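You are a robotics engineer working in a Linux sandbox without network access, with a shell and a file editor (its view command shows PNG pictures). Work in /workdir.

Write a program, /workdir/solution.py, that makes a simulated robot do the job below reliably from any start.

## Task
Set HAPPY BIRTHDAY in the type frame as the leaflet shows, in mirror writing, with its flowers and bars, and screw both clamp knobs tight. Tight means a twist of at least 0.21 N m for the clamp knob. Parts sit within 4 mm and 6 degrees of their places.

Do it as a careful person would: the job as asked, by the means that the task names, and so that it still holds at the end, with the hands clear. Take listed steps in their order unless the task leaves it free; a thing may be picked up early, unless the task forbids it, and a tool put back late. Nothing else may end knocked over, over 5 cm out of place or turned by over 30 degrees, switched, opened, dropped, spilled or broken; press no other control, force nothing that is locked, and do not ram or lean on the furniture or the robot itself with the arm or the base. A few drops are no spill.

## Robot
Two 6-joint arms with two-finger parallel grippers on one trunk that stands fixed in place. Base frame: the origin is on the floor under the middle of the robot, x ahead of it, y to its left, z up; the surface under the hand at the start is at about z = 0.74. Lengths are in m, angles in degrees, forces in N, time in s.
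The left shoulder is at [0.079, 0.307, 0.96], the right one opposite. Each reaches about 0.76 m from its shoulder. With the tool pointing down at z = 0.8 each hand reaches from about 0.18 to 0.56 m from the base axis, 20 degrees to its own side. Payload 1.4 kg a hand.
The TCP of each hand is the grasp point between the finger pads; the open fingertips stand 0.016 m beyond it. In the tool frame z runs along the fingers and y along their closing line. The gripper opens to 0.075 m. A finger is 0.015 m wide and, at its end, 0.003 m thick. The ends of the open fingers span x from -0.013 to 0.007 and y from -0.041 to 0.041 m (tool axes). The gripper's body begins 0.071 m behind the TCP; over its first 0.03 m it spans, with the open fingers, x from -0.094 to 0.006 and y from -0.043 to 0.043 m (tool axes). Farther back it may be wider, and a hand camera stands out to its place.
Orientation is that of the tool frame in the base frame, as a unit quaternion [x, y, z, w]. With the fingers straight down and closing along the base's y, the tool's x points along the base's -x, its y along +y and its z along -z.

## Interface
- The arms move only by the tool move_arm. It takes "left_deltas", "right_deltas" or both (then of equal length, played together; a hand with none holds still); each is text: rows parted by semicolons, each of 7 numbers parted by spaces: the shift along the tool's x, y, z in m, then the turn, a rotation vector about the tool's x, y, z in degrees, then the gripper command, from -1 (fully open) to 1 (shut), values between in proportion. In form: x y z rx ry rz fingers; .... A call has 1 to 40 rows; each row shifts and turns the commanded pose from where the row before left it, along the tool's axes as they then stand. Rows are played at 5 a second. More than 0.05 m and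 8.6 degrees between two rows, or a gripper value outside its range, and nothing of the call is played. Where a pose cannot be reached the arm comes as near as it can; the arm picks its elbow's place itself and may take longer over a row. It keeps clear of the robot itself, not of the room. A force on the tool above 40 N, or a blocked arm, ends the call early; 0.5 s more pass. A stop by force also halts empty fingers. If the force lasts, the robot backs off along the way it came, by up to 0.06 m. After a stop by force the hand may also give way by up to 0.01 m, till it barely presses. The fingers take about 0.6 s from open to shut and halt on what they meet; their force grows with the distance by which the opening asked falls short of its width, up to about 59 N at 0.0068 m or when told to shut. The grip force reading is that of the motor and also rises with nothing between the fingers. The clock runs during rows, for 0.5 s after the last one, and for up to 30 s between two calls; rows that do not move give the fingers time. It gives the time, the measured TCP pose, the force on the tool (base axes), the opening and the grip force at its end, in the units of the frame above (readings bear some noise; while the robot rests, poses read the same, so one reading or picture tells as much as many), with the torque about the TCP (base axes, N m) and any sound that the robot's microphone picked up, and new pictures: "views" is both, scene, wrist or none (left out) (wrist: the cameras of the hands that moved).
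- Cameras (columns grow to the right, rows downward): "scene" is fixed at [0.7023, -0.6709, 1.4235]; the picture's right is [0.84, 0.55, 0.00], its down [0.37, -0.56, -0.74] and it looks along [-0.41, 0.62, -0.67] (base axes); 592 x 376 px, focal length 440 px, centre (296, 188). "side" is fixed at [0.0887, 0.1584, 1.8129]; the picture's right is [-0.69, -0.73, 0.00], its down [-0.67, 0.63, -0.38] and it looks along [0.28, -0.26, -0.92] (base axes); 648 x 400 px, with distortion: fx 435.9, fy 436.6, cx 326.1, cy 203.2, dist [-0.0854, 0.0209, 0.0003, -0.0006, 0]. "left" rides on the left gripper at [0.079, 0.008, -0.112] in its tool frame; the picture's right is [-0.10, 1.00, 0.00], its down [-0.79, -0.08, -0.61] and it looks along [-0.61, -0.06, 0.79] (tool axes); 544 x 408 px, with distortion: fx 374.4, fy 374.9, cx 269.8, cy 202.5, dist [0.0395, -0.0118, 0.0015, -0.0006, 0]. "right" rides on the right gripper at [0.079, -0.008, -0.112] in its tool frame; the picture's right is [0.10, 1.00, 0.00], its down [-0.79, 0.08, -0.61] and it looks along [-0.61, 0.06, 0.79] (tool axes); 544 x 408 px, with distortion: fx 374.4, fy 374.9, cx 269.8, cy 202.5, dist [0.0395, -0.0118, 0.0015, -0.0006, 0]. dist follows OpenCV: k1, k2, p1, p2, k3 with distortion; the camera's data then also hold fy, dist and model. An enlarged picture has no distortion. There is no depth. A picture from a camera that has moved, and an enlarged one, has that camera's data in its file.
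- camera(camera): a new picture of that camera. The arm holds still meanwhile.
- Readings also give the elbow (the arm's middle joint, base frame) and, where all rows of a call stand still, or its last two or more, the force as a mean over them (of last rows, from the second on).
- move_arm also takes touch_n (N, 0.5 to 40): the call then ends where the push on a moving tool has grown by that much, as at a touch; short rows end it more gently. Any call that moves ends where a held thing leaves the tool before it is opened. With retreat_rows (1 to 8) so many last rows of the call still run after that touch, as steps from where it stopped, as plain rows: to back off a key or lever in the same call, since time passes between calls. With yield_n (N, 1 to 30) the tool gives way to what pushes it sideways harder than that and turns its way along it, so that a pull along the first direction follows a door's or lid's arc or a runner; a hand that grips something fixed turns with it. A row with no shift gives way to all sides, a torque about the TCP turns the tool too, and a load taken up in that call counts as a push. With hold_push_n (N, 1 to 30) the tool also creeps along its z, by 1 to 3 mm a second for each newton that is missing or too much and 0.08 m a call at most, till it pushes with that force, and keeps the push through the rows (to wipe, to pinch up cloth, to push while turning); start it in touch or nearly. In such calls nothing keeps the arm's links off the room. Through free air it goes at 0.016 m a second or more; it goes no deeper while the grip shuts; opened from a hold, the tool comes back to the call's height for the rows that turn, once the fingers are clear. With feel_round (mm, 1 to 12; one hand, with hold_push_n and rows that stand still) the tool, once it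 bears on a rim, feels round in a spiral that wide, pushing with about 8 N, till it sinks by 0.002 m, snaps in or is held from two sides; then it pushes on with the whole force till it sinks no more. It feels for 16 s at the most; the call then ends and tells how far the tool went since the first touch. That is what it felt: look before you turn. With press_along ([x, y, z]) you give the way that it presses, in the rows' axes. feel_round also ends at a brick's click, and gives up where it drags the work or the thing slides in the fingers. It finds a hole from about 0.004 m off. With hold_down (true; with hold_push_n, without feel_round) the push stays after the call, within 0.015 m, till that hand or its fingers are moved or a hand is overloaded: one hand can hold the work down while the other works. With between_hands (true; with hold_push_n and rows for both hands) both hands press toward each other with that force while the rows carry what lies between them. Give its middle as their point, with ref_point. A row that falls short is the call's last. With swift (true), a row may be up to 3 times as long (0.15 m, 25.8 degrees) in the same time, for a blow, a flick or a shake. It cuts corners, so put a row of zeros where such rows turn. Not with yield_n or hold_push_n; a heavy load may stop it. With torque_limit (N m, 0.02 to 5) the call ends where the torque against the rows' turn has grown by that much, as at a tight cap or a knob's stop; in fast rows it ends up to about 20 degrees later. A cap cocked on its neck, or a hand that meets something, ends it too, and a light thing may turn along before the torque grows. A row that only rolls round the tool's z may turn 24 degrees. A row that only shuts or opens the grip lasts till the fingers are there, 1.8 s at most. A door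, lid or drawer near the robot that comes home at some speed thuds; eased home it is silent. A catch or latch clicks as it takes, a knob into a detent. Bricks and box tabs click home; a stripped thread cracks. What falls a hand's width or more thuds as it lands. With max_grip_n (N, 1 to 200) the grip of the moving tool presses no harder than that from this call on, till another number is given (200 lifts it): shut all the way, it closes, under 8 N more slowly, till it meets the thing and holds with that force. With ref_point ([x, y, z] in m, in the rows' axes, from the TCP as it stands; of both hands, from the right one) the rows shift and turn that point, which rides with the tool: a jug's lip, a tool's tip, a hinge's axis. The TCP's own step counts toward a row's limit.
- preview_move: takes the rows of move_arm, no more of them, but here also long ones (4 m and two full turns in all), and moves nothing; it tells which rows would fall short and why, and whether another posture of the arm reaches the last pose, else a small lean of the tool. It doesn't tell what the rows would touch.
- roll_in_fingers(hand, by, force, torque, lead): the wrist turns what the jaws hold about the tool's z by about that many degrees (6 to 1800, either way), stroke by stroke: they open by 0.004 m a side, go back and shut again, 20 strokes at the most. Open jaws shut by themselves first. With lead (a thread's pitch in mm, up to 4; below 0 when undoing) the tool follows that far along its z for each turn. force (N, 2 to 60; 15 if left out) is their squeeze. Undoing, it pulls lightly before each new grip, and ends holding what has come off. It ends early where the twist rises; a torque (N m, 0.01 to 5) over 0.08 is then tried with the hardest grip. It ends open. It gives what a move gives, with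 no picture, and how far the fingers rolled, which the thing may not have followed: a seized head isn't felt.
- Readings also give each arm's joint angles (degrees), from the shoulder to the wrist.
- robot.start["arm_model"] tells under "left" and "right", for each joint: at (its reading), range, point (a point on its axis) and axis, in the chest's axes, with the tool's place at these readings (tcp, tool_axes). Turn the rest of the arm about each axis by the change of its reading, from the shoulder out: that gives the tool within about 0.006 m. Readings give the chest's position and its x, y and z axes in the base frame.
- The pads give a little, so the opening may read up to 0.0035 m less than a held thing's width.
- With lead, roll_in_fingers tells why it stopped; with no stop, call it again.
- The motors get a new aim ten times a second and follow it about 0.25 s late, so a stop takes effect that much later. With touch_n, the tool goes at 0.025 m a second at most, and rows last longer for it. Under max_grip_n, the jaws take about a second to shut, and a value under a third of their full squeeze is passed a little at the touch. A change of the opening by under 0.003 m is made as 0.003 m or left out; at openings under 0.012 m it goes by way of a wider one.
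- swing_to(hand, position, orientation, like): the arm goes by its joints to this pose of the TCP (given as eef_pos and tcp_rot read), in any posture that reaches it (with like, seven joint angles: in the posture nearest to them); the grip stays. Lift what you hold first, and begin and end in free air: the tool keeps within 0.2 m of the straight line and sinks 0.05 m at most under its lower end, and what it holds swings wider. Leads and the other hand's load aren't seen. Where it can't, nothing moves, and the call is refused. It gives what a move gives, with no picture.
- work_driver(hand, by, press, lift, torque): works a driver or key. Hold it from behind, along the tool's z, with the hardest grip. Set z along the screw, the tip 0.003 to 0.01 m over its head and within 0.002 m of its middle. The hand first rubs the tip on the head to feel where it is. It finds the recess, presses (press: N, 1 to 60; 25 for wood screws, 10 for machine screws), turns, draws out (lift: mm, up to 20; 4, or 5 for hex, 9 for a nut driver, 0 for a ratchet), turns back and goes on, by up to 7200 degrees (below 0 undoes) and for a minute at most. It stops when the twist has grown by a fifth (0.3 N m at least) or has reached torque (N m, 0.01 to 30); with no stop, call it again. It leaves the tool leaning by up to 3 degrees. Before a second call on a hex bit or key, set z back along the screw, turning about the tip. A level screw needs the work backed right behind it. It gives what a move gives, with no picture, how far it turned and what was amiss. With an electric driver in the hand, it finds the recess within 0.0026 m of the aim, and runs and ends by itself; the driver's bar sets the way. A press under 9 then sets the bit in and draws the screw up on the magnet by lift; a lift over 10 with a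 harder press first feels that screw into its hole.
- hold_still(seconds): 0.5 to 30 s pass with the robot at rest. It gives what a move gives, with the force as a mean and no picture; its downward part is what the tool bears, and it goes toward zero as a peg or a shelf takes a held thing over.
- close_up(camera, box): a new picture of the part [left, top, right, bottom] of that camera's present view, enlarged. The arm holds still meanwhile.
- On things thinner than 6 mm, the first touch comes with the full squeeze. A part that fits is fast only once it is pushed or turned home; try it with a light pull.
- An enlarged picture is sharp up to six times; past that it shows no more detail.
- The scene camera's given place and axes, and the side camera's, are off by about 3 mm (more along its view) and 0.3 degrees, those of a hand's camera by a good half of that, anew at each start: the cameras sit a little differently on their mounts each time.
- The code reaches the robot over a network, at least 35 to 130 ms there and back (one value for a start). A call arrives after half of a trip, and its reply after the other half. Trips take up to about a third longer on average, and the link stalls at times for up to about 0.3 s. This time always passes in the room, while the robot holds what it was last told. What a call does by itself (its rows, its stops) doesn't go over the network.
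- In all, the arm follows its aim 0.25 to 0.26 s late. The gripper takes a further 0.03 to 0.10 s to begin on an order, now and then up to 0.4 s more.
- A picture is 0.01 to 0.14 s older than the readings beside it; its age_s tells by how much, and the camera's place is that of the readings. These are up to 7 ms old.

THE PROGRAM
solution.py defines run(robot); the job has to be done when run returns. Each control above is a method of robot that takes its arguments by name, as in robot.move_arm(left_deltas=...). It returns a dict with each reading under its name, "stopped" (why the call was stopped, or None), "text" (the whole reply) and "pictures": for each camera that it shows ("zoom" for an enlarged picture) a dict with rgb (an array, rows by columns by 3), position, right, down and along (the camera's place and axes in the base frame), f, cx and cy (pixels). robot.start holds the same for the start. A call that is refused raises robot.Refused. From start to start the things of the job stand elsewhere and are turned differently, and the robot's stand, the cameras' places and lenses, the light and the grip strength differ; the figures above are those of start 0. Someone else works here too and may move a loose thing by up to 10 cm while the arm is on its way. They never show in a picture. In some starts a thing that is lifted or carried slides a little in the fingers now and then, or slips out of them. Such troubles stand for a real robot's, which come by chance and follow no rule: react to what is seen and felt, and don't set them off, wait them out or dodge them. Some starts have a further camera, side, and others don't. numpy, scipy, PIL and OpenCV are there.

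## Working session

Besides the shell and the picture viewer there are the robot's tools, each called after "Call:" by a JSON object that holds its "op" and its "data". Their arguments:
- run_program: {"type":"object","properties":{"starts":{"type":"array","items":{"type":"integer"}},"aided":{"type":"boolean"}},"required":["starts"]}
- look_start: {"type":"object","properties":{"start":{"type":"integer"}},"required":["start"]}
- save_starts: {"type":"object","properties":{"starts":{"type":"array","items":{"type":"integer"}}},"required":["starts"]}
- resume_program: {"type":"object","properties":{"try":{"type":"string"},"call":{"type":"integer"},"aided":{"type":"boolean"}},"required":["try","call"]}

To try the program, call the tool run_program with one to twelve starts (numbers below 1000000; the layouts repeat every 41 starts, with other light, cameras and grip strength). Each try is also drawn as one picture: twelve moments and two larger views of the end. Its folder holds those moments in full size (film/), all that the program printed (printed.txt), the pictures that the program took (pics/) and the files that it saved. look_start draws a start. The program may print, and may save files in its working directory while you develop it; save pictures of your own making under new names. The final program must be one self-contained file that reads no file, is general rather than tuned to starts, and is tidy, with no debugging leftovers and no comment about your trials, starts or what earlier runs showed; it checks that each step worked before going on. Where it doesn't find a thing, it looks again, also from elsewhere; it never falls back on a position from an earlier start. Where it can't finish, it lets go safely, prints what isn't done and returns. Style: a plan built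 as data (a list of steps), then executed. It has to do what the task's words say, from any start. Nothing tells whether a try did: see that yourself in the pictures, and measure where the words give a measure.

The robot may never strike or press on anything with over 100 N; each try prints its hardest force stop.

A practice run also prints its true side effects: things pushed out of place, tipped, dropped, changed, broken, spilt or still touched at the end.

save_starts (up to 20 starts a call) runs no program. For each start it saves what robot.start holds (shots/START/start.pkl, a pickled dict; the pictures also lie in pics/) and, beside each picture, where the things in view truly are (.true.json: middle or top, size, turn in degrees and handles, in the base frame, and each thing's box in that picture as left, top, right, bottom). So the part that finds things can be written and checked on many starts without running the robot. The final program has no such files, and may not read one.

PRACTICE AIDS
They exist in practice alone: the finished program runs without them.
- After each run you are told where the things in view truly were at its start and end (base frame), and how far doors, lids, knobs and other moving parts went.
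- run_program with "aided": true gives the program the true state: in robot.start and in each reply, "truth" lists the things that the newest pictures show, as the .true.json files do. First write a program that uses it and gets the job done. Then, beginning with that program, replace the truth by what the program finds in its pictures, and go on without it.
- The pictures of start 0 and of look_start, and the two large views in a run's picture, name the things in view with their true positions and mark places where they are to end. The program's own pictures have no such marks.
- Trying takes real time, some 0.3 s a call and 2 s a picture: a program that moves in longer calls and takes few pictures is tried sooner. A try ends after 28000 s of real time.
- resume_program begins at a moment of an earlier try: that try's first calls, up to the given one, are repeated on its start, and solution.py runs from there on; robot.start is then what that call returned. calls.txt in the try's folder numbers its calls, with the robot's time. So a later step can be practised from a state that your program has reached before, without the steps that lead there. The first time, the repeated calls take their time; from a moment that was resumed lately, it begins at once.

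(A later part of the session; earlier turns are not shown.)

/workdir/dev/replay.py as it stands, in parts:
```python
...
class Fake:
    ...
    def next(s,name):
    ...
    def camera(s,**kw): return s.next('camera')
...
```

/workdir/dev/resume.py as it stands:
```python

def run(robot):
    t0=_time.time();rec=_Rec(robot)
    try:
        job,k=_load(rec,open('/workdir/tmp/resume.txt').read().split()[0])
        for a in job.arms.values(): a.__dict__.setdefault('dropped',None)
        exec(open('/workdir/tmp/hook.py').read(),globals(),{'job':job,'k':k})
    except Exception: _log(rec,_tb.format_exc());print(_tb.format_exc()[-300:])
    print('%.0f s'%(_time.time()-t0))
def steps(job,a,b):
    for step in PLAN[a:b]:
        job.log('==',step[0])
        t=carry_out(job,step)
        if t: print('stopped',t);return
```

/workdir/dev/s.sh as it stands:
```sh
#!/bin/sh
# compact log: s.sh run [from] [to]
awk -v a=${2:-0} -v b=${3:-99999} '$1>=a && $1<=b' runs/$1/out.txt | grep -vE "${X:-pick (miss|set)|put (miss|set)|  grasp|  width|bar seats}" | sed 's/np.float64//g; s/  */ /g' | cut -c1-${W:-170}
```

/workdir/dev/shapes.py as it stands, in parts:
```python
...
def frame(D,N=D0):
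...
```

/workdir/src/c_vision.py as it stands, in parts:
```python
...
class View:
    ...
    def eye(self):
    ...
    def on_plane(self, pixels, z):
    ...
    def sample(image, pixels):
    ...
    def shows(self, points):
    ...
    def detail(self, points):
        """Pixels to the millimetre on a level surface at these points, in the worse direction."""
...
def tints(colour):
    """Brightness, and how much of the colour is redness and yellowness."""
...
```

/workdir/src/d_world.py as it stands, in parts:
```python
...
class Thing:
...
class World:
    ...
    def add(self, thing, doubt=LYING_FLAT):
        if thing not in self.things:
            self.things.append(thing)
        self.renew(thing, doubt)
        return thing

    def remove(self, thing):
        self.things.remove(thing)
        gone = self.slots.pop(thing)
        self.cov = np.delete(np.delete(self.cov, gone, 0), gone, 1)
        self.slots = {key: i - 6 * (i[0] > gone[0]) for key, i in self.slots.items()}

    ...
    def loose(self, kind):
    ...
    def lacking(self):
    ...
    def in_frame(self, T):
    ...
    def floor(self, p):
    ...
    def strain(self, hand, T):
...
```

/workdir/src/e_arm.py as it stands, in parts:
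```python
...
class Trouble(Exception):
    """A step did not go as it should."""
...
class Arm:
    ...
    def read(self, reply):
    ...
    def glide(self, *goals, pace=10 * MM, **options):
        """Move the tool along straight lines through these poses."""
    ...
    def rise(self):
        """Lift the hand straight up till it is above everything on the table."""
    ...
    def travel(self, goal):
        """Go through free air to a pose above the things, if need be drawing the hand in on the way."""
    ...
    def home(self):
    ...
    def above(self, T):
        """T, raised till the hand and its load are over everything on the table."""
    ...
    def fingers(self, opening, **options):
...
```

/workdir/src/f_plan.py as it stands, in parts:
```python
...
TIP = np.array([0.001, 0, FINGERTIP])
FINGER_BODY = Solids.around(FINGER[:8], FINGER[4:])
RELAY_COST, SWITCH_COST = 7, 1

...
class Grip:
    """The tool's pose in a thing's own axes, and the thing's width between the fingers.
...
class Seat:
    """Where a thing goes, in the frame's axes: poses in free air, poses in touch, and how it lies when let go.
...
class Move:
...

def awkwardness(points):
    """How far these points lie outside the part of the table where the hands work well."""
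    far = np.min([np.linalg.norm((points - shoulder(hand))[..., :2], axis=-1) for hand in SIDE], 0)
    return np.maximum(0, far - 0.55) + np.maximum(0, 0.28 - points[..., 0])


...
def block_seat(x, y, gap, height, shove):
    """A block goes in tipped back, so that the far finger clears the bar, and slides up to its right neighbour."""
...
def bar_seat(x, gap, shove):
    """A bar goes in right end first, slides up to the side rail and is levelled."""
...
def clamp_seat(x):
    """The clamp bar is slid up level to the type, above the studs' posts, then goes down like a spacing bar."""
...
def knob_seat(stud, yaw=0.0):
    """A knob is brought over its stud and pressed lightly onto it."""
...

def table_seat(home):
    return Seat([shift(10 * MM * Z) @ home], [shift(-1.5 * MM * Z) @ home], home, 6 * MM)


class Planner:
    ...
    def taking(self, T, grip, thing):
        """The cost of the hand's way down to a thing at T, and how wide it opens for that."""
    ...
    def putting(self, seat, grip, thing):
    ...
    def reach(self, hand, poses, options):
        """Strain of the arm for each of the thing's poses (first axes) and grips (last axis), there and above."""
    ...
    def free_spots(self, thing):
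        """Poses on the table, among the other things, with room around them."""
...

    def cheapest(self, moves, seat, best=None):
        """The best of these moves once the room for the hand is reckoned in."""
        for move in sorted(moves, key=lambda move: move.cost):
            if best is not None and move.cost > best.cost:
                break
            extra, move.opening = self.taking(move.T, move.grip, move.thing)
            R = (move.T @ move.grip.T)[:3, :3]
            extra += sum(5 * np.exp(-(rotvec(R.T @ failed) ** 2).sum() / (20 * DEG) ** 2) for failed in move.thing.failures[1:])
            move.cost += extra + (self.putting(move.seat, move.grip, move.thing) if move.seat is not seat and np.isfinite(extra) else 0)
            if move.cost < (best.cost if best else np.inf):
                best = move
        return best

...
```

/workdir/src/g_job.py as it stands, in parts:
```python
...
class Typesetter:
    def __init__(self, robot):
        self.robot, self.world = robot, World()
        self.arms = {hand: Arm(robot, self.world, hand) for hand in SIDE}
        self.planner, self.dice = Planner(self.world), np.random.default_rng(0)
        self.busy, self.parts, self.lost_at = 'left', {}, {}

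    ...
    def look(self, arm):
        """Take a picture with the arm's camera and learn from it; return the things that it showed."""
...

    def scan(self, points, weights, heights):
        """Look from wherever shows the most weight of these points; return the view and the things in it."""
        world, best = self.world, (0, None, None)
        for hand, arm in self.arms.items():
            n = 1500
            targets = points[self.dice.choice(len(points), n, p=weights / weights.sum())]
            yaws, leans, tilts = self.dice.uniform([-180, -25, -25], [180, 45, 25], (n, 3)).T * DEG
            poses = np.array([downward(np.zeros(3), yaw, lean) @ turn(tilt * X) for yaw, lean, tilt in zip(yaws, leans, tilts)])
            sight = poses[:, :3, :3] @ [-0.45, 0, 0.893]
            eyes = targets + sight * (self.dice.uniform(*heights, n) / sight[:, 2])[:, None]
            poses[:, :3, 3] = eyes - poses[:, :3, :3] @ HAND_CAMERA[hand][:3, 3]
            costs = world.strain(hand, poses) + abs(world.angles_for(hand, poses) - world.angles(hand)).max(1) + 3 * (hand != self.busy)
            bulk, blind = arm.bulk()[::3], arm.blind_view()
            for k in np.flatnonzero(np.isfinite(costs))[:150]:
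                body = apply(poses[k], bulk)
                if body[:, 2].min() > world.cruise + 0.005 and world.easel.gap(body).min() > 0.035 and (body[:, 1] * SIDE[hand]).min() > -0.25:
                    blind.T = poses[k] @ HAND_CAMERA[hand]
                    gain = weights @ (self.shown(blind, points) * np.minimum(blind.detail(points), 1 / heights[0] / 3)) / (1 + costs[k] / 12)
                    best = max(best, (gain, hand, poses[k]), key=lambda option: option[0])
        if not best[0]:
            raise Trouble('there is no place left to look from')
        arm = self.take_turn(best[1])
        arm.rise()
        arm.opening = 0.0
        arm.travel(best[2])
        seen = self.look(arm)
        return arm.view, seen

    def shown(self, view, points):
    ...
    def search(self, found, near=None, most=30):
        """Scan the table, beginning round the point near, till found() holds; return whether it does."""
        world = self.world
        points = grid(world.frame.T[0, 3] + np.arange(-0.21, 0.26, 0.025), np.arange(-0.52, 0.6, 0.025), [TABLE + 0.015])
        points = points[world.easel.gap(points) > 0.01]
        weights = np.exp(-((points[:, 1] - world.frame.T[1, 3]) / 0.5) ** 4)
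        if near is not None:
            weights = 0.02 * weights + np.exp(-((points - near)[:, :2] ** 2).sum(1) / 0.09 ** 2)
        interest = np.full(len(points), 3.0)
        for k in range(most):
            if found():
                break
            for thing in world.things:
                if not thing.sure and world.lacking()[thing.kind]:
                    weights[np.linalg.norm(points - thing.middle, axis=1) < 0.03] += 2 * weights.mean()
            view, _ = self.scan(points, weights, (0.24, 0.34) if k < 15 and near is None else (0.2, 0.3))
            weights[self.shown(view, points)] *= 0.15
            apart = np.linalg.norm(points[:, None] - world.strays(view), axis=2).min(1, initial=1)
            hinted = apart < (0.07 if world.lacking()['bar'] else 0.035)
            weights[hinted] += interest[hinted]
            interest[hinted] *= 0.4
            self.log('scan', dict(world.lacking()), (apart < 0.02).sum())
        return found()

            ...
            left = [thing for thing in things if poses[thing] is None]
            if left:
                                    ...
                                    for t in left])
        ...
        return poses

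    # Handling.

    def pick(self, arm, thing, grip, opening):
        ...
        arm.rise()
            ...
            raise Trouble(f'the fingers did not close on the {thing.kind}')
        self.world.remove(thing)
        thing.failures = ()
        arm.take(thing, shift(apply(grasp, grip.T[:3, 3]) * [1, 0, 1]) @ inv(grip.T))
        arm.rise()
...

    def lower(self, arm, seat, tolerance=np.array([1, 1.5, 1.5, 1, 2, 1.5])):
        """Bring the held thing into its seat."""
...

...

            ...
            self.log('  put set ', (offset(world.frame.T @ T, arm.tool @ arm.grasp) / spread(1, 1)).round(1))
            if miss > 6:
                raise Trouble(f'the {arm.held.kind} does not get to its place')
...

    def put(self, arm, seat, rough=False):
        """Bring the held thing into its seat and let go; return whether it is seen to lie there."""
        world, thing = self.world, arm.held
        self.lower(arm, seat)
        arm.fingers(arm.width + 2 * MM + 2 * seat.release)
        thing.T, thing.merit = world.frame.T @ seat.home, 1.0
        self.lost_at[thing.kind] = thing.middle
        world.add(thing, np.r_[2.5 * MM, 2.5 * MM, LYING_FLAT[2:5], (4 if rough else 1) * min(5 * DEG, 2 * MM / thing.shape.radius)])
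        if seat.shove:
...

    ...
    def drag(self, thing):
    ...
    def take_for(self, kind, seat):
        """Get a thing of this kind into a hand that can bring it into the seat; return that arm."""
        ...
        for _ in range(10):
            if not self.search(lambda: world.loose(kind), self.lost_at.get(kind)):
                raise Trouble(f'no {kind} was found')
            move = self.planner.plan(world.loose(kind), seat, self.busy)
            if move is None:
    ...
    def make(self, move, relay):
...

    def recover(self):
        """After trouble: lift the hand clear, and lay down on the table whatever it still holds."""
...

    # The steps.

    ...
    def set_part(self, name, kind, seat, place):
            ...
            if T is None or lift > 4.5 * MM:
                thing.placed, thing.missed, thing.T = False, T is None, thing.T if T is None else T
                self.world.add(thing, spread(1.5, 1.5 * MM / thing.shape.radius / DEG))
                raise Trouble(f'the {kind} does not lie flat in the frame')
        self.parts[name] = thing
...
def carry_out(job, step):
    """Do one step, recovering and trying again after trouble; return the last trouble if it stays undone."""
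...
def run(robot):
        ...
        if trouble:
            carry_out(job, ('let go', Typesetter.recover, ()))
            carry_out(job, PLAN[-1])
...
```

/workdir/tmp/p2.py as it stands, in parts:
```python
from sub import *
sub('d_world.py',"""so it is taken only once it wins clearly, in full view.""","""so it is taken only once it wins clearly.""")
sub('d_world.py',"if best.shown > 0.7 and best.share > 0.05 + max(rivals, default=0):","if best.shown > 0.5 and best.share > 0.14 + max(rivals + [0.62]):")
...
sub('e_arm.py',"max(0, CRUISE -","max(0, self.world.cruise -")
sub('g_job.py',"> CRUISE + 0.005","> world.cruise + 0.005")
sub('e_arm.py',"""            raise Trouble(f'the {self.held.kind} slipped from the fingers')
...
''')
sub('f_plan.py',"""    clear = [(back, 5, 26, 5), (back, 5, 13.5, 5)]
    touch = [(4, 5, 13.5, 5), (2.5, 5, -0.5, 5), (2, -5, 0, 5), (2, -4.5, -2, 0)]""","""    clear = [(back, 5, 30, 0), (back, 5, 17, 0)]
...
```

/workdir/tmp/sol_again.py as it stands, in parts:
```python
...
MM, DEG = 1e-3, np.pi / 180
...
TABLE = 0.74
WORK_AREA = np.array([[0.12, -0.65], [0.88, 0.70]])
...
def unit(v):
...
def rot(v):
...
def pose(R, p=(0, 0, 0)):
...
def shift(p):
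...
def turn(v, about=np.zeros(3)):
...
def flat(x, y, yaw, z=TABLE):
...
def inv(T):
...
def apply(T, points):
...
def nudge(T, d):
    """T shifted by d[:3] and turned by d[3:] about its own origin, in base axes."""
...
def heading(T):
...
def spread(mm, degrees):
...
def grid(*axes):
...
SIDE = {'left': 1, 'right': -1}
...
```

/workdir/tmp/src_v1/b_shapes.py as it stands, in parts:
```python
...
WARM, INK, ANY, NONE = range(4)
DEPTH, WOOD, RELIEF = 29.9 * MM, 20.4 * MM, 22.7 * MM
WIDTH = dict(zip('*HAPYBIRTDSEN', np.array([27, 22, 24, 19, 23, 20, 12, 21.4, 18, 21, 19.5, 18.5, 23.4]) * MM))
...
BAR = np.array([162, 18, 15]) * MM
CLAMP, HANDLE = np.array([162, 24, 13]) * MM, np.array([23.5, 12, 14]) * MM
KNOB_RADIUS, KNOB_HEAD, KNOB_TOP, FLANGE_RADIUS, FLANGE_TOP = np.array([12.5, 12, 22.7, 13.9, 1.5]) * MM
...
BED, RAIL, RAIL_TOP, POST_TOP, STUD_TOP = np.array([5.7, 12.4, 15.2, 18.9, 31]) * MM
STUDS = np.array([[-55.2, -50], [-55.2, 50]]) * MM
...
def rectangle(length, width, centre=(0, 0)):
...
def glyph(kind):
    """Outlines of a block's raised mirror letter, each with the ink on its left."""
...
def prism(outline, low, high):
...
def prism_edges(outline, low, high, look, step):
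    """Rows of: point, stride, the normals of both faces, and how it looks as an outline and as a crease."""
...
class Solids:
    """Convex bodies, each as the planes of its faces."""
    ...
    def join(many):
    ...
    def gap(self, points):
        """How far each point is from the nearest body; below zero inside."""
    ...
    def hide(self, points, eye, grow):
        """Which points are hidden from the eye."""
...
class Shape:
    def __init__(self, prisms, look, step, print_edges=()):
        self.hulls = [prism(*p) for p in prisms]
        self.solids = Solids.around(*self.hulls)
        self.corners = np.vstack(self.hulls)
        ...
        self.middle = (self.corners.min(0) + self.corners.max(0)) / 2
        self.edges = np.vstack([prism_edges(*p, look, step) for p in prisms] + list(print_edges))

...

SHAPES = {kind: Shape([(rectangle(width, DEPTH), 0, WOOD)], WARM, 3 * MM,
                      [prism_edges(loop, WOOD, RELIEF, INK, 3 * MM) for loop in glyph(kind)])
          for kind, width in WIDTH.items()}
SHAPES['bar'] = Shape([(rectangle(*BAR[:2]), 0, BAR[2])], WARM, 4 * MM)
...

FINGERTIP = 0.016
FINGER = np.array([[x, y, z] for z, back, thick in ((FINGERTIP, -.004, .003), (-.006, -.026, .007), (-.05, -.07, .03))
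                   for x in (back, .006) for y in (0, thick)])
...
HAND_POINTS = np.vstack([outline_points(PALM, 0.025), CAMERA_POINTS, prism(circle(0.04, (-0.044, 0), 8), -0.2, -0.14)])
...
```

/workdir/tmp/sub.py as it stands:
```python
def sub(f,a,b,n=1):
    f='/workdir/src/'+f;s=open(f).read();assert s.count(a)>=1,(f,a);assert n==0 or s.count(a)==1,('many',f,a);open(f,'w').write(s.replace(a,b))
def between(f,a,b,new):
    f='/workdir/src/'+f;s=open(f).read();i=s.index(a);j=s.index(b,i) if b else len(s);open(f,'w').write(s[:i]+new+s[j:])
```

View /workdir/tmp/a.png

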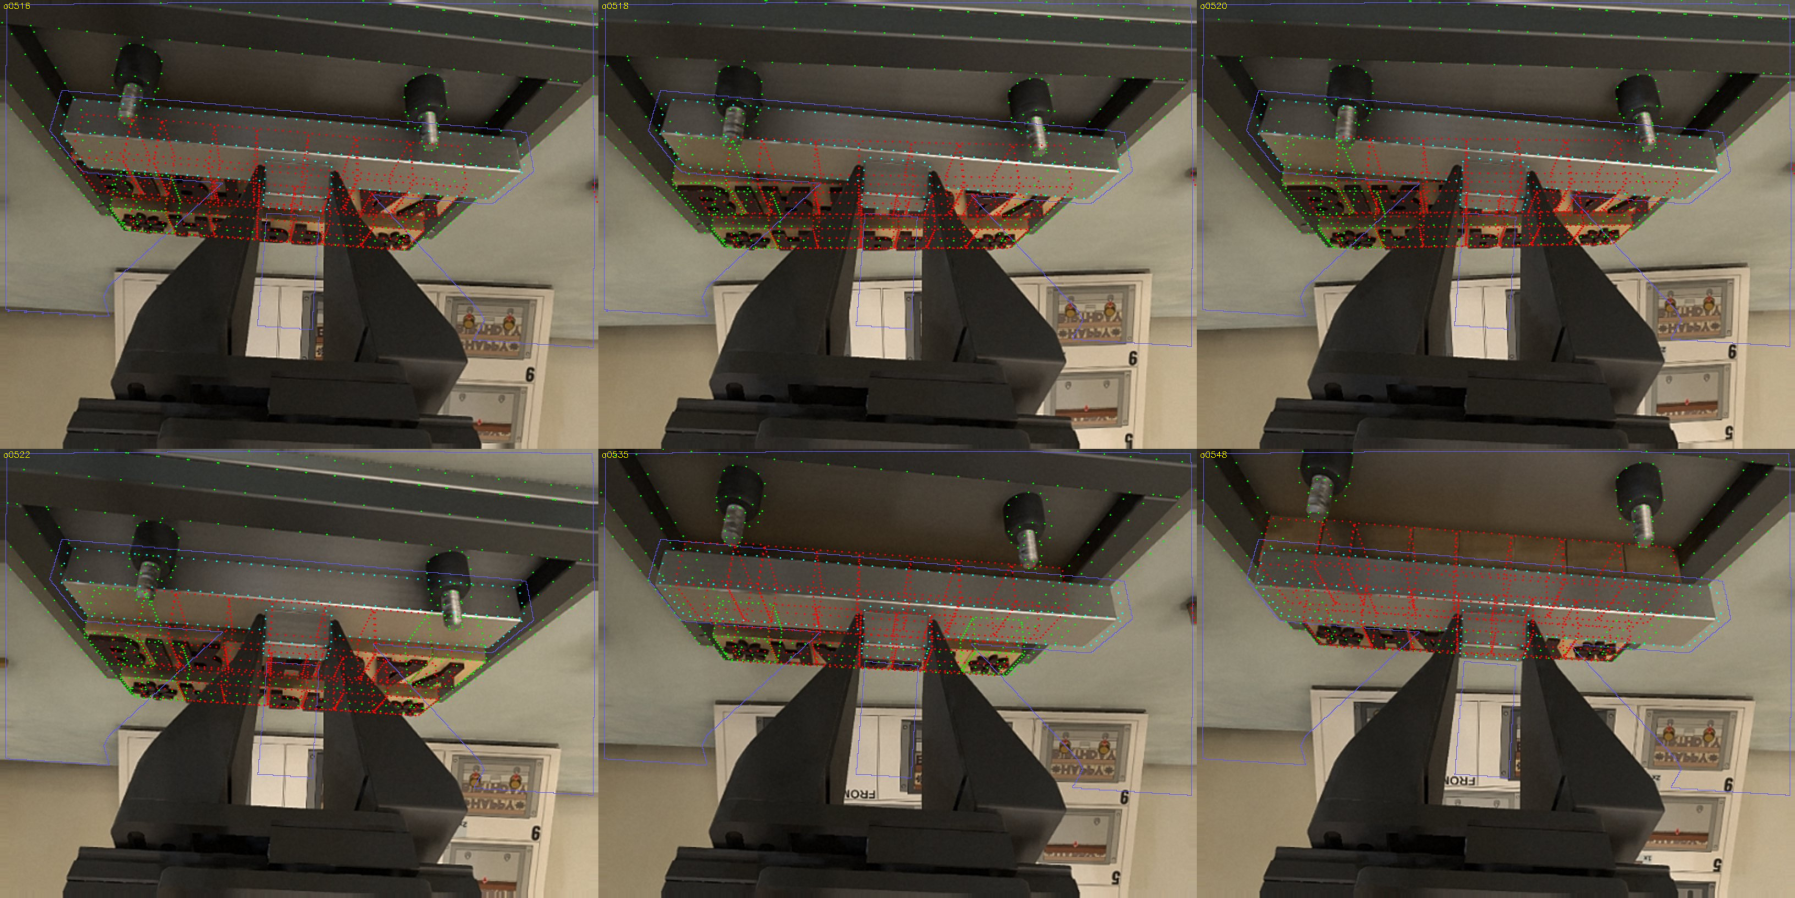

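```bash
cd /workdir; cat > tmp/p3.py <<'E'
from sub import *
sub('b_shapes.py',"""    def __init__(self, prisms, look, step, print_edges=()):
        self.hulls = [prism(*p) for p in prisms]
""","""    def __init__(self, prisms, look, step, letter=()):
        self.hulls = [prism(*p) for p in prisms]
        self.letter = [prism(loop, z, z)[:len(loop)] for z in (WOOD, RELIEF) for loop in letter]
""")
sub('b_shapes.py',"""for p in prisms] + list(print_edges))""","""for p in prisms] + [prism_edges(loop, WOOD, RELIEF, INK, step) for loop in letter])""")
sub('b_shapes.py',"""SHAPES = {kind: Shape([(rectangle(width, DEPTH), 0, WOOD)], WARM, 3 * MM,
                      [prism_edges(loop, WOOD, RELIEF, INK, 3 * MM) for loop in glyph(kind)])
          for kind, width in WIDTH.items()}""","""SHAPES = {kind: Shape([(rectangle(width, DEPTH), 0, WOOD)], WARM, 3 * MM, glyph(kind)) for kind, width in WIDTH.items()}""")
sub('b_shapes.py',"""FINGERTIP = 0.016
""",'''
def lying(kind, R):
    """The pose in which a thing, turned by R, touches a level floor, with its middle over the origin."""
    shape = SHAPES[kind]
    return pose(R, -(R @ shape.middle) * [1, 1, 0] - (np.vstack([shape.corners, *shape.letter]) @ R[2]).min() * Z)


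def attitudes(kind):
    """The ways in which a thing can lie: how many quarter turns from upright, and the turn."""
    quarters = [0 * X, X, -X, 2 * X] + [Y, -Y] * (kind in WIDTH)
    return [(int(abs(q).sum()) % (2 if kind == 'bar' else 4), rot(q * np.pi / 2)) for q in quarters]


FINGERTIP = 0.016
''')
open('/workdir/src/c_vision.py','a').write('''# ---------------------------------------------------------------- finding a thing that lies anyhow

BARE, IRON, STEEL, MAPLE, INKED, CHERRY, BRASS = range(7)
MATERIAL = {'frame': IRON, 'clamp': STEEL, 'bar': CHERRY, 'knob': BRASS, **dict.fromkeys(WIDTH, MAPLE)}
# For each material: the means and scatters of its log brightness, redness and yellowness.
COLOURS = np.float32([[0, 0, 0, .22, .012, .015], [-.55, .03, -.03, .45, .02, .035], [-.1, .04, 0, .35, .025, .05],
                      [-.35, .18, .2, .35, .035, .045], [-1, .28, 0, .3, .06, .055], [-.65, .41, .21, .3, .06, .045],
                      [-.65, .31, .54, .45, .08, .1]])


def sketch(view, kind, T):
    """The materials that a thing at T shows: a patch of the picture, and the slices where it lies."""
    shape = SHAPES[kind]
    groups = shape.hulls + shape.letter
    pixels = np.clip(view.pixels(apply(T, np.vstack(groups))), -3e3, 3e3)
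    low, high = [np.clip(p, 0, view.size).astype(int) for p in (pixels.min(0), pixels.max(0) + 2)]
    patch = np.zeros((high - low)[::-1], np.uint8)
    groups = np.split(np.rint(4 * (pixels - low)).astype(np.int32), np.cumsum([len(g) for g in groups])[:-1])
    n, half = len(shape.hulls), len(shape.letter) // 2
    layers = [([cv2.convexHull(g)], MATERIAL[kind]) for g in groups[:n]] + [(groups[n:n + half], INKED), (groups[n + half:], INKED)]
    for loops, material in layers[::1 if (view.eye - T[:3, 3]) @ T[:3, 2] > WOOD else -1]:
        if loops and patch.size:
            cv2.fillPoly(patch, loops, material, shift=2)
    return patch, (slice(low[1], high[1]), slice(low[0], high[0]))


class Witness:
    """A view, and for each pixel and material, how much better that explains its colour than the known things do."""

    def __init__(self, view, things, easel):
        self.view, self.room = view, Solids.join(thing.solids for thing in things)
        light, red, yellow = tints(view.colour)
        misfit = (((np.dstack([np.log(light + 0.05), red, yellow])[:, :, None] - COLOURS[:, :3]) / COLOURS[:, 3:]) ** 2).sum(-1)
        odds = (1 + misfit / 5) ** -4 / COLOURS[:, 3:].prod(1)
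        self.chance = odds / odds.sum(-1, keepdims=True)
        expected = np.zeros(light.shape, np.uint8)
        for thing in sorted(things, key=lambda t: (t.kind != 'frame', -np.linalg.norm(t.middle - view.eye))):
            patch, where = sketch(view, thing.kind, thing.T)
            expected[where] = np.where(patch > 0, patch, expected[where])
        self.expected = expected[..., None] == np.arange(len(COLOURS))
        self.easel = easel

    def signs(self, kind, points):
        """How much of the picture round each point has the thing's colours with nothing known to account for them; nan if unseen."""
        view, materials = self.view, [MATERIAL[kind]] + [INKED] * (kind in WIDTH)
        near = cv2.dilate(self.expected[..., materials].astype(np.uint8), np.ones((5, 5))).reshape(*view.free.shape, -1)
        odd = cv2.GaussianBlur((self.chance[..., materials] * (1 - near)).sum(-1) * view.free, (0, 0), 5 * MM * view.f / (view.eye[2] - TABLE))
        shown = view.shows(points) & (view.detail(points) > 0.5) & ~self.easel.hide(points, view.eye, 0.012)
        return np.where(shown, view.sample(odd, view.pixels(points)), np.nan)

    def gains(self, centre, radius):
        """What each material would gain at each pixel, per unit of area, for a thing of this size about centre."""
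        view = self.view
        pixels = grid(*[np.arange(0, n, 2) for n in view.size[::-1]])[:, ::-1]
        points = view.on_plane(pixels, centre[2] + 4 * MM)
        clear = np.linalg.norm(points - centre, axis=1) < 2 * radius + 0.04
        clear[clear] = ~self.room.hide(points[clear], view.eye, -MM) & ~self.easel.hide(points[clear], view.eye, 0)
        clear = cv2.resize(clear.reshape(-1, view.size[0] // 2).astype(np.uint8), view.size) * view.free
        gains = (self.chance - (self.chance * self.expected).sum(-1, keepdims=True)) * clear[..., None] * (np.arange(len(COLOURS)) != BARE)
        return cv2.GaussianBlur(np.float32(gains * (np.linalg.norm(view.eye - centre) / view.f) ** 2), (0, 0), 0.8)


def climb(score, T, middle, steps):
    """Nudge a pose about its middle by ever smaller steps while that raises its score."""
    best = score(T)
    for size in (1, 0.5, 0.25, 0.12):
        before = -np.inf
        while best > before:
            before = best
            for step in [*steps, *-steps]:
                trial = nudge(T @ shift(middle), size * step) @ shift(-middle)
                best, T = max((best, T), (score(trial), trial), key=lambda entry: entry[0])
    return best, T


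def find_pose(witnesses, kind, centre, floor):
    """The pose near centre that best explains the views, and whether the thing lies flat on the floor in it."""
    shape, room = SHAPES[kind], witnesses[-1].room
    room = Solids(body for body in room.bodies if (body @ [*centre, 1]).max() < 2 * shape.radius + 0.02)
    gains, rim = [w.gains(centre, shape.radius) for w in witnesses], np.vstack([shape.edges[::5, :3], shape.middle])

    def score(T):
        points = apply(T, rim)
        sunk = max(0, -room.gap(points).min() - MM, TABLE - points[:, 2].min())
        patches = [(gain, *sketch(w.view, kind, T)) for w, gain in zip(witnesses, gains)]
        return np.mean([np.take_along_axis(gain[where], patch[..., None], 2).sum() for gain, patch, where in patches]) - 3 * sunk ** 2

    def steps(T, axes):
        along = [[*T[:3, 0] * 0.02, 0, 0, 0]] * int(shape.radius > 0.05)
        return np.vstack([np.diag(spread(4, min(14, 6 * MM / shape.radius / DEG)))[axes], *along])

    def best_of(poses, n):
        return sorted(poses, key=score, reverse=True)[:n]

    yaws = np.arange(0, 360, 8 if shape.radius > 0.05 else 20) * DEG
    starts = [T for _, R in attitudes(kind) for T in best_of([flat(*centre[:2], yaw, floor) @ lying(kind, R) for yaw in yaws], 3)]
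    flats = sorted((climb(score, T, shape.middle, steps(T, [0, 1, 5])) for T in starts), key=lambda entry: -entry[0])
    starts = best_of([pose(R, centre - R @ shape.middle) for R in Rotation.random(600, random_state=0).as_matrix()], 8)
    frees = [climb(score, T, shape.middle, steps(T, range(6))) for T in starts + [T for _, T in flats[:3]]]
    T = max(frees, key=lambda entry: entry[0])[1]
    starts = best_of([T @ shift(shape.middle) @ pose(R) @ shift(-shape.middle) for R in Rotation.create_group('O').as_matrix()], 5)
    free, T = max((climb(score, T, shape.middle, steps(T, range(6))) for T in starts), key=lambda entry: entry[0])
    find_pose.note = [round(s * 1e6) for s, _ in flats[:6]], round(free * 1e6)
    return (flats[0][1], True) if flats[0][0] > 0.93 * free else (T, False)


''')
sub('d_world.py',"""        self.things.remove(thing)
""","""        if thing not in self.things:
            return
        self.things.remove(thing)
""")
sub('f_plan.py',"RELAY_COST, SWITCH_COST = 7, 1","RELAY_COST, SWITCH_COST, TURN_COST = 7, 1, 25")
sub('f_plan.py',"""def awkwardness(points):""",'''def any_grips(thing):
    """Grips for a thing that lies anyhow, in groups that differ only in how deep the fingers reach."""
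    kind, R, middle = thing.kind, thing.T[:3, :3], thing.shape.middle
    if kind == 'knob':
        level = np.arctan2(R[2, 1], R[2, 0]) + np.pi / 2
        faces = [(rot((level + a * DEG) * Z)[:, 0], 2 * KNOB_RADIUS, (KNOB_HEAD + KNOB_TOP) / 2 * Z) for a in range(0, 180, 45)]
    elif kind == 'clamp':
        faces = [(axis, HANDLE @ axis, (CLAMP[2] + HANDLE[2] / 2) * Z) for axis in (X, Y)]
        faces += [(axis, CLAMP @ axis, [x, 0, CLAMP[2] / 2]) for axis in (Y, Z) for x in (-0.025, 0.025)]
    elif kind == 'bar':
        faces = [(axis, BAR @ axis, middle + x * X) for axis in (Y, Z) for x in (0, -0.035, 0.035)]
    else:
        faces = [(X, WIDTH[kind], middle), (Y, DEPTH, middle), (Z, RELIEF, middle)]
    groups = []
    for (axis, width, centre), sign, lean in itertools.product(faces, (1, -1), (-36, -28, -15, 0, 15, 30, 40, 46, 52)):
        if abs(R[2] @ axis) < 0.72:
            down = unit(axis * (R[2] @ axis) - R[2])
            T = pose(np.c_[np.cross(sign * axis, down), sign * axis, down], centre) @ turn(-lean * DEG * Y)
            groups.append([Grip(T @ shift(depth * MM * Z - TIP), width, cost + (lean / 50) ** 2, True)
                           for depth, cost in ((4, 0), (1, 1), (-2.5, 4), (-6, 9))])
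    return groups


def awkwardness(points):''')
sub('f_plan.py',"""def table_seat(home):
    return Seat([shift(10 * MM * Z) @ home], [shift(-1.5 * MM * Z) @ home], home, 6 * MM)
""",'''def table_seat(home, held=None):
    """A place on the table; the thing may be let go tilted, as held, to drop back on its face."""
    held = home if held is None else held
    return Seat([shift(10 * MM * Z) @ held], [shift(-1.5 * MM * Z) @ held], home, 6 * MM)
''')
sub('f_plan.py',"""    def cheapest(self, moves, seat, best=None):""",'''    def set_downs(self, thing, hand, grip, spots, here):
        """Seats on the table for a thing in this grip, with their costs: the nearer to upright it comes to lie, the cheaper."""
        seats, kind = [], thing.kind
        remoteness = 4 * np.linalg.norm(spots[:, :3, 3] - here, axis=1) + 100 * awkwardness(spots[:, :3, 3] - 0.02 * X)
        for rank, R in attitudes(kind):
            tilts = [a * R @ grip.T[:3, 1] for a in (0, -12, 12, -22, 22)] + [a * X for a in (-38, 38) if kind == 'bar' and not rank]
            for tilt in tilts:
                held = lying(kind, rot(tilt * DEG) @ R)
                tool = held @ grip.T
                if tool[2, 2] < -0.55 and apply(tool, HAND_POINTS)[:, 2].min() > 0.01:
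                    costs = self.reach(hand, spots @ held, [grip])[:, 0] + remoteness + TURN_COST * rank + tilt @ tilt / 11 ** 2
                    seats += [(costs[i], table_seat(self.world.in_frame(spots[i]) @ lying(kind, R), self.world.in_frame(spots[i]) @ held))
                              for i in np.argsort(costs)[:20:4] if np.isfinite(costs[i])]
        return seats

    def righting(self, thing):
        """The best move to bring a fallen thing to the table, upright or nearer to it."""
        moves, spots = [], self.free_spots(thing)
        for group, hand in itertools.product(any_grips(thing), SIDE):
            costs = self.reach(hand, thing.T, group) + [grip.cost for grip in group]
            totals = [cost + self.taking(thing.T, grip, thing)[0] if np.isfinite(cost) else cost for cost, grip in zip(costs, group)]
            k = np.argmin(totals)
            if np.isfinite(totals[k]):
                moves += [Move(costs[k] + cost, thing, thing.T, hand, group[k], seat)
                          for cost, seat in self.set_downs(thing, hand, group[k], spots, thing.middle)]
        return self.cheapest(moves, None)

    def cheapest(self, moves, seat, best=None):''')
sub('g_job.py',"self.busy, self.parts, self.lost_at = 'left', {}, {}","self.busy, self.parts, self.lost_at, self.fallen = 'left', {}, {}, []")
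sub('g_job.py','''    def scan(self, points, weights, heights):
        """Look from wherever shows the most weight of these points; return the view and the things in it."""
        world, best = self.world, (0, None, None)
''','''    def scan(self, points, weights, heights, earlier=()):
        """Look from wherever shows the most weight of these points, from another side than the earlier views; return the view."""
        world, best, centre = self.world, (0, None, None), weights @ points / weights.sum()
''')
sub('g_job.py',"""                    best = max(best, (gain, hand""","""                    gain *= min([1] + [np.linalg.norm(unit(blind.eye - centre) - unit(view.eye - centre)) for view in earlier])
                    best = max(best, (gain, hand""")
sub('g_job.py',"""        seen = self.look(arm)
        return arm.view, seen
""","""        self.look(arm)
        return arm.view
""")
sub('g_job.py',"view, _ = self.scan","view = self.scan",0)
sub('g_job.py',"""    # Handling.
""",'''    def locate(self, kind):
        """Find a thing that may lie anyhow by its colours, and view it from all sides; return its pose and whether it lies flat."""
        world, known, witnesses = self.world, list(self.world.things), []
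        near = self.lost_at.get(kind, world.frame.T[:3, 3])
        points = grid(*[np.arange(a, b, 0.006) for a, b in WORK_AREA.T], TABLE + np.arange(9, 45, 7) * MM)
        points = points[world.easel.gap(points) > 0.01]
        signs, spots = np.zeros((0, len(points))), grid(*[np.arange(a + 0.04, b - 0.08, 0.025) for a, b in WORK_AREA.T], [TABLE + 0.015])
        weights, centre = np.exp(-np.linalg.norm((spots - near)[:, :2], axis=1) / 0.05), None
        for _ in range(24):
            if centre is None:
                view = self.scan(spots, weights, (0.2, 0.3))
                weights[self.shown(view, spots)] *= 0.1
            else:
                view = self.scan(centre + grid([-0.02, 0.02], [-0.02, 0.02], [0]) * (2 if kind in ('bar', 'clamp') else 0.5), np.ones(4),
                                 (0.15, 0.25), [w.view for w in sharp])
            for thing in [t for t in world.things if t.kind == kind and t not in known]:
                world.remove(thing)
            witnesses.append(Witness(view, [t for t in world.things if t.sure], world.easel))
            signs = np.vstack([signs, witnesses[-1].signs(kind, points)])
            support = np.exp(np.nansum(np.log(signs + 0.03), 0) / (np.isfinite(signs).sum(0) + 1e-9)) * np.isfinite(signs).any(0)
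            support *= (1 - 0.3 ** np.isfinite(signs).sum(0)) * (0.7 + 0.3 * np.exp(-np.linalg.norm(points - near, axis=1) / 0.15))
            k = next(k for k in np.argsort(-support) if witnesses[-1].room.gap(points[k:k + 1]) > 0)
            centre = points[k] if support[k] > 0.17 else None
            sharp = [w for w, sign in zip(witnesses, signs[:, k]) if sign > 0.1 and w.view.detail(points[k]) > 0.8]
            self.log('  locate', kind, points[k], round(support[k], 2), signs[:, k].round(2))
            if centre is not None and len(sharp) >= 4:
                self.lost_at[kind] = centre
                return find_pose(sharp, kind, centre, world.floor(centre))
        raise Trouble(f'no {kind} was found')

    # Handling.
''')
between('g_job.py',"    def put(self, arm, seat, rough=False):","        thing.T, thing.merit = world.frame.T",'''    def put(self, arm, seat, rough=False):
        """Bring the held thing into its seat and let go; return whether it is seen to lie there."""
        world, thing = self.world, arm.held
        self.lower(arm, seat)
        if thing.placed and world.in_frame(arm.tool @ arm.grasp)[2, 3] > BED + 3.2 * MM:
            raise Trouble(f'the {thing.kind} does not go down into the frame')
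        arm.fingers(arm.width + 2 * MM + 2 * seat.release)
''')
sub('g_job.py',"""        arm.rise()
        seen = thing in self.look(arm)
        self.log('  lies'""","""        if rough:
            arm.glide(arm.tool @ shift(-15 * MM * Z), rest=0, touching=True)
        arm.rise()
        seen = thing in self.look(arm)
        self.log('  lies'""")
sub('g_job.py',"if miss > 6:","if miss > 3.5:")
sub('g_job.py',"""            if not self.search(lambda: world.loose(kind), self.lost_at.get(kind)):
                raise Trouble(f'no {kind} was found')
""","""            if not self.search(lambda: world.loose(kind), self.lost_at.get(kind), 16):
                self.rescue(kind)
                continue
""")
between('g_job.py',"    def recover(self):","    # The steps.",'''    def rescue(self, kind):
        """Find a fallen thing and turn it over, grip by grip, till it stands upright on the table."""
        world, failures = self.world, (np.eye(3),)
        for _ in range(8):
            T, lies_flat = self.locate(kind)
            self.log('located', kind, lies_flat, apply(T, SHAPES[kind].middle), T[2, :3].round(2), round(heading(T) / DEG), find_pose.note)
            if lies_flat and world.floor(T[:3, 3]) == TABLE and (abs(T[2, 2]) if kind == 'bar' else T[2, 2]) > 0.9:
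                return
            doubt = spread(1.5, 2 * MM / SHAPES[kind].radius / DEG) * ([1, 1, 0.3, 0.3, 0.3, 1] if lies_flat else 1)
            thing = world.add(Thing(kind, T, 1.0, failures=failures), doubt)
            try:
                move = self.planner.righting(thing)
                self.log('righting', move and (round(move.cost, 1), move.hand, move.grip.cost, (T @ move.grip.T)[:3, 2].round(2), move.seat.home[2, :3].round(2), move.seat.clear[0][2, :3].round(2)))
                self.make(move, True) if move else self.drag(thing)
            finally:
                world.remove(thing)
        raise Trouble(f'the {kind} does not come upright')

    def let_go(self):
        """After trouble: lift the hands clear, and lay down on the table whatever they still hold."""
        world, planner = self.world, self.planner
        self.arms[self.busy].command_known = False
        for arm in self.arms.values():
            if arm.dropped:
                self.lost_at[arm.dropped] = arm.tool[:3, 3]
                self.fallen, arm.dropped = self.fallen + [arm.dropped] * (arm.dropped not in self.fallen), None
            if arm.held:
                arm.fingers(0)
            elif arm.width > 6 * MM and not arm.opening:
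                arm.fingers(arm.width + 10 * MM)
            arm.rise()
            if arm.held:
                thing, grip, arm.held.placed = arm.held, Grip(inv(arm.grasp), arm.width, 0), False
                seats = sorted(planner.set_downs(thing, arm.hand, grip, planner.free_spots(thing), arm.tool[:3, 3]), key=lambda s: s[0])
                if not seats:
                    raise Trouble(f'there is no place to lay the {thing.kind} down')
                _, seat = min(seats[:25], key=lambda s: s[0] + planner.putting(s[1], grip, thing) + 3 * self.dice.random())
                if not self.put(arm, seat, True) or seat.home[2, 2] < 0.9 or thing.kind in self.fallen:
                    world.remove(thing)
                    self.fallen += [thing.kind] * (thing.kind not in self.fallen)

    def recover(self):
        self.let_go()
        while self.fallen:
            self.rescue(self.fallen[0])
            self.fallen.pop(0)

''')
sub('g_job.py',"carry_out(job, ('let go', Typesetter.recover, ()))","carry_out(job, ('let go', Typesetter.let_go, ()))")
sub('g_job.py',"""                thing.placed, thing.missed, thing.T = False, T is None, thing.T if T is None else T
                self.world.add(thing, spread(1.5, 1.5 * MM / thing.shape.radius / DEG))
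""","""                self.world.remove(thing)
                self.fallen.append(kind)
""")
E
cd tmp; python3 p3.py; cd ..; cat > dev/drop.py <<'E'

def _truth(job,kind,p):
    r=job.robot.camera(camera='scene')
    key={'*':'flower','bar':'spacing','knob':'knob','clamp':'lock'}.get(kind,'letter '+kind.lower())
    c=[t for t in r.get('truth',{}).get('things',[]) if key in t['name']] if isinstance(r.get('truth'),dict) else [t for t in r.get('truth',[]) if key in t['name']]
    job.log('   TRUTH',[(t['centre'],t['yaw'],t['tilt']) for t in c])
def drop(job,kind,where,tilt):
    """dev only: take a thing, carry it and open the fingers in the air"""
    w=job.world
    seat={'bar':bar_seat(0,0,0),'knob':knob_seat(STUDS[0]),'clamp':clamp_seat(-.0334)}.get(kind) or block_seat(0,0,0.004,0.006,0)
    arm=job.take_for(kind,seat)
    for _ in range(200):
        R=rot(job.dice.uniform(-1,1)*Z)@rot(tilt*DEG*unit(job.dice.normal(size=3)*[1,1,0]))@arm.tool[:3,:3]
        T=pose(R,[*where,.75]);T=arm.above(T)
        if w.strain(arm.hand,T)<3: break
    else: T=arm.tool
    arm.travel(T);arm.fingers(.07);arm.dropped=kind;job.log('DROPPED',kind,T[:3,3])
    for _ in range(4):
        try: job.recover();break
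        except Trouble as e: job.log('TROUBLE',e)
    job.log('FOUND' if job.search(lambda:not w.lacking()[kind],job.lost_at[kind],4) else 'LOST')
E
echo /workdir/runs/019_start6/s0679.pkl > tmp/resume.txt
cat > tmp/hook.py <<'E'
r=job.robot.start
for a in job.arms.values(): a.read(job.robot.hold_still(seconds=0.5))
arm=job.arms['right'];arm.dropped='knob';arm.opening=0.0
job.world.remove(job.world.loose('knob')[0])
job.robot.n=694
job.recover()
steps(job,k,k+1)
E
sh dev/build.sh dev/rec.py dev/ckpt.py dev/drop.py dev/resume.py
```

```text
(no output)
```

Call:
{"op": "resume_program", "data": {"try": "019_start6", "call": 692}}

```text
start 6: the program ran to its end; ended at 1286 s after 7 calls; force stops 0; side effects: none; picture: runs/021_start6/film.png
truly, at the start (base frame, m): flower type block middle [0.565, -0.027, 0.752], turned 86.0 degrees; letter h type block middle [0.204, -0.195, 0.752], turned 88.0 degrees; letter a type block middle [0.346, 0.314, 0.752], turned -146.0 degrees; letter p type block middle [0.292, -0.387, 0.752], turned 179.0 degrees; letter p type block middle [0.313, -0.289, 0.752], turned 122.0 degrees; letter y type block middle [0.399, 0.372, 0.752], turned 94.0 degrees; flower type block middle [0.367, 0.224, 0.752], turned 63.0 degrees; letter b type block middle [0.238, 0.27, 0.752], turned -169.0 degrees; letter i type block middle [0.267, -0.037, 0.752], turned 158.0 degrees; letter r type block middle [0.592, 0.36, 0.752], turned 171.0 degrees; letter t type block middle [0.229, 0.021, 0.752], turned -48.0 degrees; letter h type block middle [0.286, 0.331, 0.752], turned 0.0 degrees; letter d type block middle [0.409, -0.163, 0.752], turned 52.0 degrees; letter a type block middle [0.283, 0.085, 0.752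], turned 26.0 degrees; letter y type block middle [0.556, 0.093, 0.752], turned 11.0 degrees; spacing bar middle [0.498, 0.21, 0.747], turned -86.0 degrees
truly, at the end (base frame, m): flower type block middle [0.458, 0.066, 0.758], turned 90.0 degrees; letter h type block middle [0.41, 0.001, 0.758], turned 90.0 degrees; letter a type block middle [0.41, 0.045, 0.758], turned -90.0 degrees; letter p type block middle [0.458, 0.02, 0.758], turned -90.0 degrees; letter p type block middle [0.458, 0.001, 0.758], turned -90.0 degrees; letter y type block middle [0.458, 0.041, 0.758], turned -90.0 degrees; flower type block middle [0.458, -0.068, 0.758], turned -90.0 degrees; letter b type block middle [0.41, -0.072, 0.758], turned -90.0 degrees; letter i type block middle [0.41, -0.056, 0.758], turned -90.0 degrees; letter r type block middle [0.41, -0.039, 0.758], turned -90.0 degrees; letter t type block middle [0.41, -0.019, 0.758], turned -90.0 degrees; letter h type block middle [0.458, -0.044, 0.758], turned -90.0 degrees; letter d type block middle [0.41, 0.022, 0.758], turned -90.0 degrees; letter a type block middle [0.458, -0.021, 0.758], turned -90.0 degrees; letter y type block middle [0.41, 0.068, 0.758], turned -90.0 degrees; spacing bar middle [0.482, 0.0, 0.753], turned -90.0 degrees
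e[:-1] + image.shape[2:])
           ~~~~~~~~~^^^^^^^^^^^^^^^^^^^^^^^^^^^^^^^^^^^^^
cv2.error: OpenCV(4.12.0) /io/opencv/modules/imgproc/src/imgwarp.cpp:1713: error: (-215:Assertion failed) dst.cols < SHRT_MAX && dst.rows < SHRT_MAX && src.cols < SHRT_MAX && src.rows < SHRT_MAX in function 'remap'


9 s
```

```bash
cd /workdir; cat > tmp/p4.py <<'E'
from sub import *
between('c_vision.py',"        maps = np.clip(pixels, -9, 3e4)","    def shows(self","""        n = pixels.size // 2
        maps = np.resize(np.clip(pixels, -9, 3e4).astype(np.float32), (n // 256 + 1, 256, 2))
        return cv2.remap(image, maps, None, cv2.INTER_LINEAR).reshape(maps.size // 2, -1)[:n].reshape(pixels.shape[:-1] + image.shape[2:])

""")
E
cd tmp; python3 p4.py; cd ..;sh dev/build.sh dev/rec.py dev/ckpt.py dev/drop.py dev/resume.py
```

```text
(no output)
```

Call:
{"op": "resume_program", "data": {"try": "019_start6", "call": 692}}

```text
start 6: the program ran to its end; ended at 1379 s after 48 calls; force stops 0; side effects: none; picture: runs/022_start6/film.png
truly, at the start (base frame, m): flower type block middle [0.565, -0.027, 0.752], turned 86.0 degrees; letter h type block middle [0.204, -0.195, 0.752], turned 88.0 degrees; letter a type block middle [0.346, 0.314, 0.752], turned -146.0 degrees; letter p type block middle [0.292, -0.387, 0.752], turned 179.0 degrees; letter p type block middle [0.313, -0.289, 0.752], turned 122.0 degrees; letter y type block middle [0.399, 0.372, 0.752], turned 94.0 degrees; flower type block middle [0.367, 0.224, 0.752], turned 63.0 degrees; letter b type block middle [0.238, 0.27, 0.752], turned -169.0 degrees; letter i type block middle [0.267, -0.037, 0.752], turned 158.0 degrees; letter r type block middle [0.592, 0.36, 0.752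], turned 171.0 degrees; letter t type block middle [0.229, 0.021, 0.752], turned -48.0 degrees; letter h type block middle [0.286, 0.331, 0.752], turned 0.0 degrees; letter d type block middle [0.409, -0.163, 0.752], turned 52.0 degrees; letter a type block middle [0.283, 0.085, 0.752], turned 26.0 degrees; letter y type block middle [0.556, 0.093, 0.752], turned 11.0 degrees; spacing bar middle [0.498, 0.21, 0.747], turned -86.0 degrees
truly, at the end (base frame, m): flower type block middle [0.458, 0.066, 0.758], turned 90.0 degrees; letter h type block middle [0.41, 0.001, 0.758], turned 90.0 degrees; letter a type block middle [0.41, 0.045, 0.758], turned -90.0 degrees; letter p type block middle [0.458, 0.02, 0.758], turned -90.0 degrees; letter p type block middle [0.458, 0.001, 0.758], turned -90.0 degrees; letter y type block middle [0.458, 0.041, 0.758], turned -90.0 degrees; flower type block middle [0.458, -0.068, 0.758], turned -90.0 degrees; letter r type block middle [0.41, -0.039, 0.758], turned -90.0 degrees; letter t type block middle [0.41, -0.019, 0.758], turned -90.0 degrees; letter h type block middle [0.458, -0.044, 0.758], turned -90.0 degrees; letter d type block middle [0.41, 0.022, 0.758], turned -90.0 degrees; letter a type block middle [0.458, -0.021, 0.758], turned -90.0 degrees; letter y type block middle [0.41, 0.068, 0.758], turned -90.0 degrees; spacing bar middle [0.482, 0.0, 0.753], turned -90.0 degrees; spacing bar middle [0.434, -0.001, 0.753], turned 90.0 degrees; lock bar middle [0.383, -0.001, 0.76], turned -90.0 degrees
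solution.py", line 1987, in make
    self.pick(arm, move.thing, move.grip, move.opening)
    ~~~~~~~~~^^^^^^^^^^^^^^^^^^^^^^^^^^^^^^^^^^^^^^^^^^
  File "solution.py", line 1875, in pick
    raise Trouble(f'the hand does not get to the {thing.kind}')
solmod.Trouble: the hand does not get to the knob

100 s
```

```bash
cd /workdir; X='  grasp' dev/s.sh 022_start6
```

```text
 699 1286 locate knob [0.39 0.022 0.777] 0.64 [0.96]
 701 1292 locate knob [0.39 0.022 0.777] 0.81 [0.96 0.91]
 703 1297 locate knob [0.39 0.022 0.777] 0.87 [0.96 0.91 0.97]
 706 1309 locate knob [0.39 0.022 0.777] 0.89 [0.96 0.91 0.97 0.94]
 706 1309 located knob False [0.386 0.025 0.777] [0.03 0.39 0.92] 71 ([340, 340, 340, 304, 304, 304], 630)
 706 1309 righting ((0.6), 'left', 0.09, array([ 0.24, -0.1 , -0.97]), array([-0., -0., 1.]), array([-0., -0., 1.]))
 710 1325 pick miss False [-1.6 1.2 -2.3 0.1 0.4 0. ]
 712 1327 pick set [-0.2 0.1 -0.5 0.1 0.2 -0.2]
 713 1328 width 0.0252 0.025 58.2
 719 1339 put miss [ 1. -0.2 -0.9 -0.1 -0.4 0. ]
 719 1339 put set [ 1. -0.2 -0.9 -0.1 -0.4 0. ]
 720 1341 put down [-0.4 -3.4 6.9 -1. 0.3 0.2]
 724 1346 lies False [ 0. 0. -0. -0. -0. -0.]
 726 1349 locate knob [0.288 0.088 0.749] 0.63 [0.9]
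 728 1356 locate knob [0.294 0.094 0.756] 0.82 [0.87 0.91]
 730 1360 locate knob [0.294 0.094 0.756] 0.85 [0.87 0.91 0.82]
 732 1364 locate knob [0.294 0.094 0.756] 0.87 [0.87 0.91 0.82 0.85]
 732 1364 located knob True [0.292 0.093 0.754] [0. 1. 0.] -50 ([501, 501, 500, 500, 484, 484], 512)
 732 1364 righting ((4.6), 'left', 0.6400000000000001, array([ 0.49, 0.41, -0.77]), array([-0., -0., 1.]), array([-0. , 0.21, 0.98]))
 736 1375 pick miss False [-74. 55. 59.8 4.4 7.3 -9.7]
 740 1379 Traceback (most recent call last):
```

```bash
cd /workdir; ls runs/022_start6/o*| tr '\n' ' '; python3 tmp/lg.py runs/022_start6 39 48; python3 dev/mont.py 4 0.42 runs/022_start6/o0{699,706,710,715,719,724,732,736}.jpg
```

```text
runs/022_start6/o0699.jpg runs/022_start6/o0701.jpg runs/022_start6/o0703.jpg runs/022_start6/o0706.jpg runs/022_start6/o0708.jpg runs/022_start6/o0710.jpg runs/022_start6/o0715.jpg runs/022_start6/o0717.jpg runs/022_start6/o0719.jpg runs/022_start6/o0724.jpg runs/022_start6/o0726.jpg runs/022_start6/o0728.jpg runs/022_start6/o0730.jpg runs/022_start6/o0732.jpg runs/022_start6/o0734.jpg runs/022_start6/o0736.jpg runs/022_start6/out.txt 39 move_arm left 11  1.0000000 {} 1363.8 0.0 44.5 [-2.3, 3.7, 0.5] [-0.04, -0.01, 0.02] None
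40 camera left 1  {'camera': 'left'} None None None None None None
41 move_arm left 28 -0.1466667 {} 1374.3 0.0434 0.0 [1.7, -1.4, 0.6] [0.03, 0.08, 0.01] None
42 camera left 1  {'camera': 'left'} None None None None None None
43 move_arm left 15 -0.1466667 {} 1375.3 0.0434 0.0 [1.6, -2.3, 0.1] [-0.01, 0.1, -0.01] None
44 camera left 1  {'camera': 'left'} None None None None None None
45 move_arm left 7 -0.1466667 {} 1376.3 0.0434 0.1 [2.2, -2.0, -0.8] [-0.03, 0.13, -0.03] None
46 move_arm left 8 -0.1466667 {} 1377.1 0.0434 0.2 [4.2, -2.6, -0.4] [-0.05, 0.1, -0.02] None
47 move_arm left 8 -0.1466667 {} 1377.9 0.0434 0.1 [3.3, -1.5, 0.2] [-0.06, 0.15, -0.12] None
48 move_arm left 8 -0.1466667 {} 1378.6 0.0434 0.1 [2.1, -1.7, 0.3] [-0.05, 0.08, -0.05] None
```

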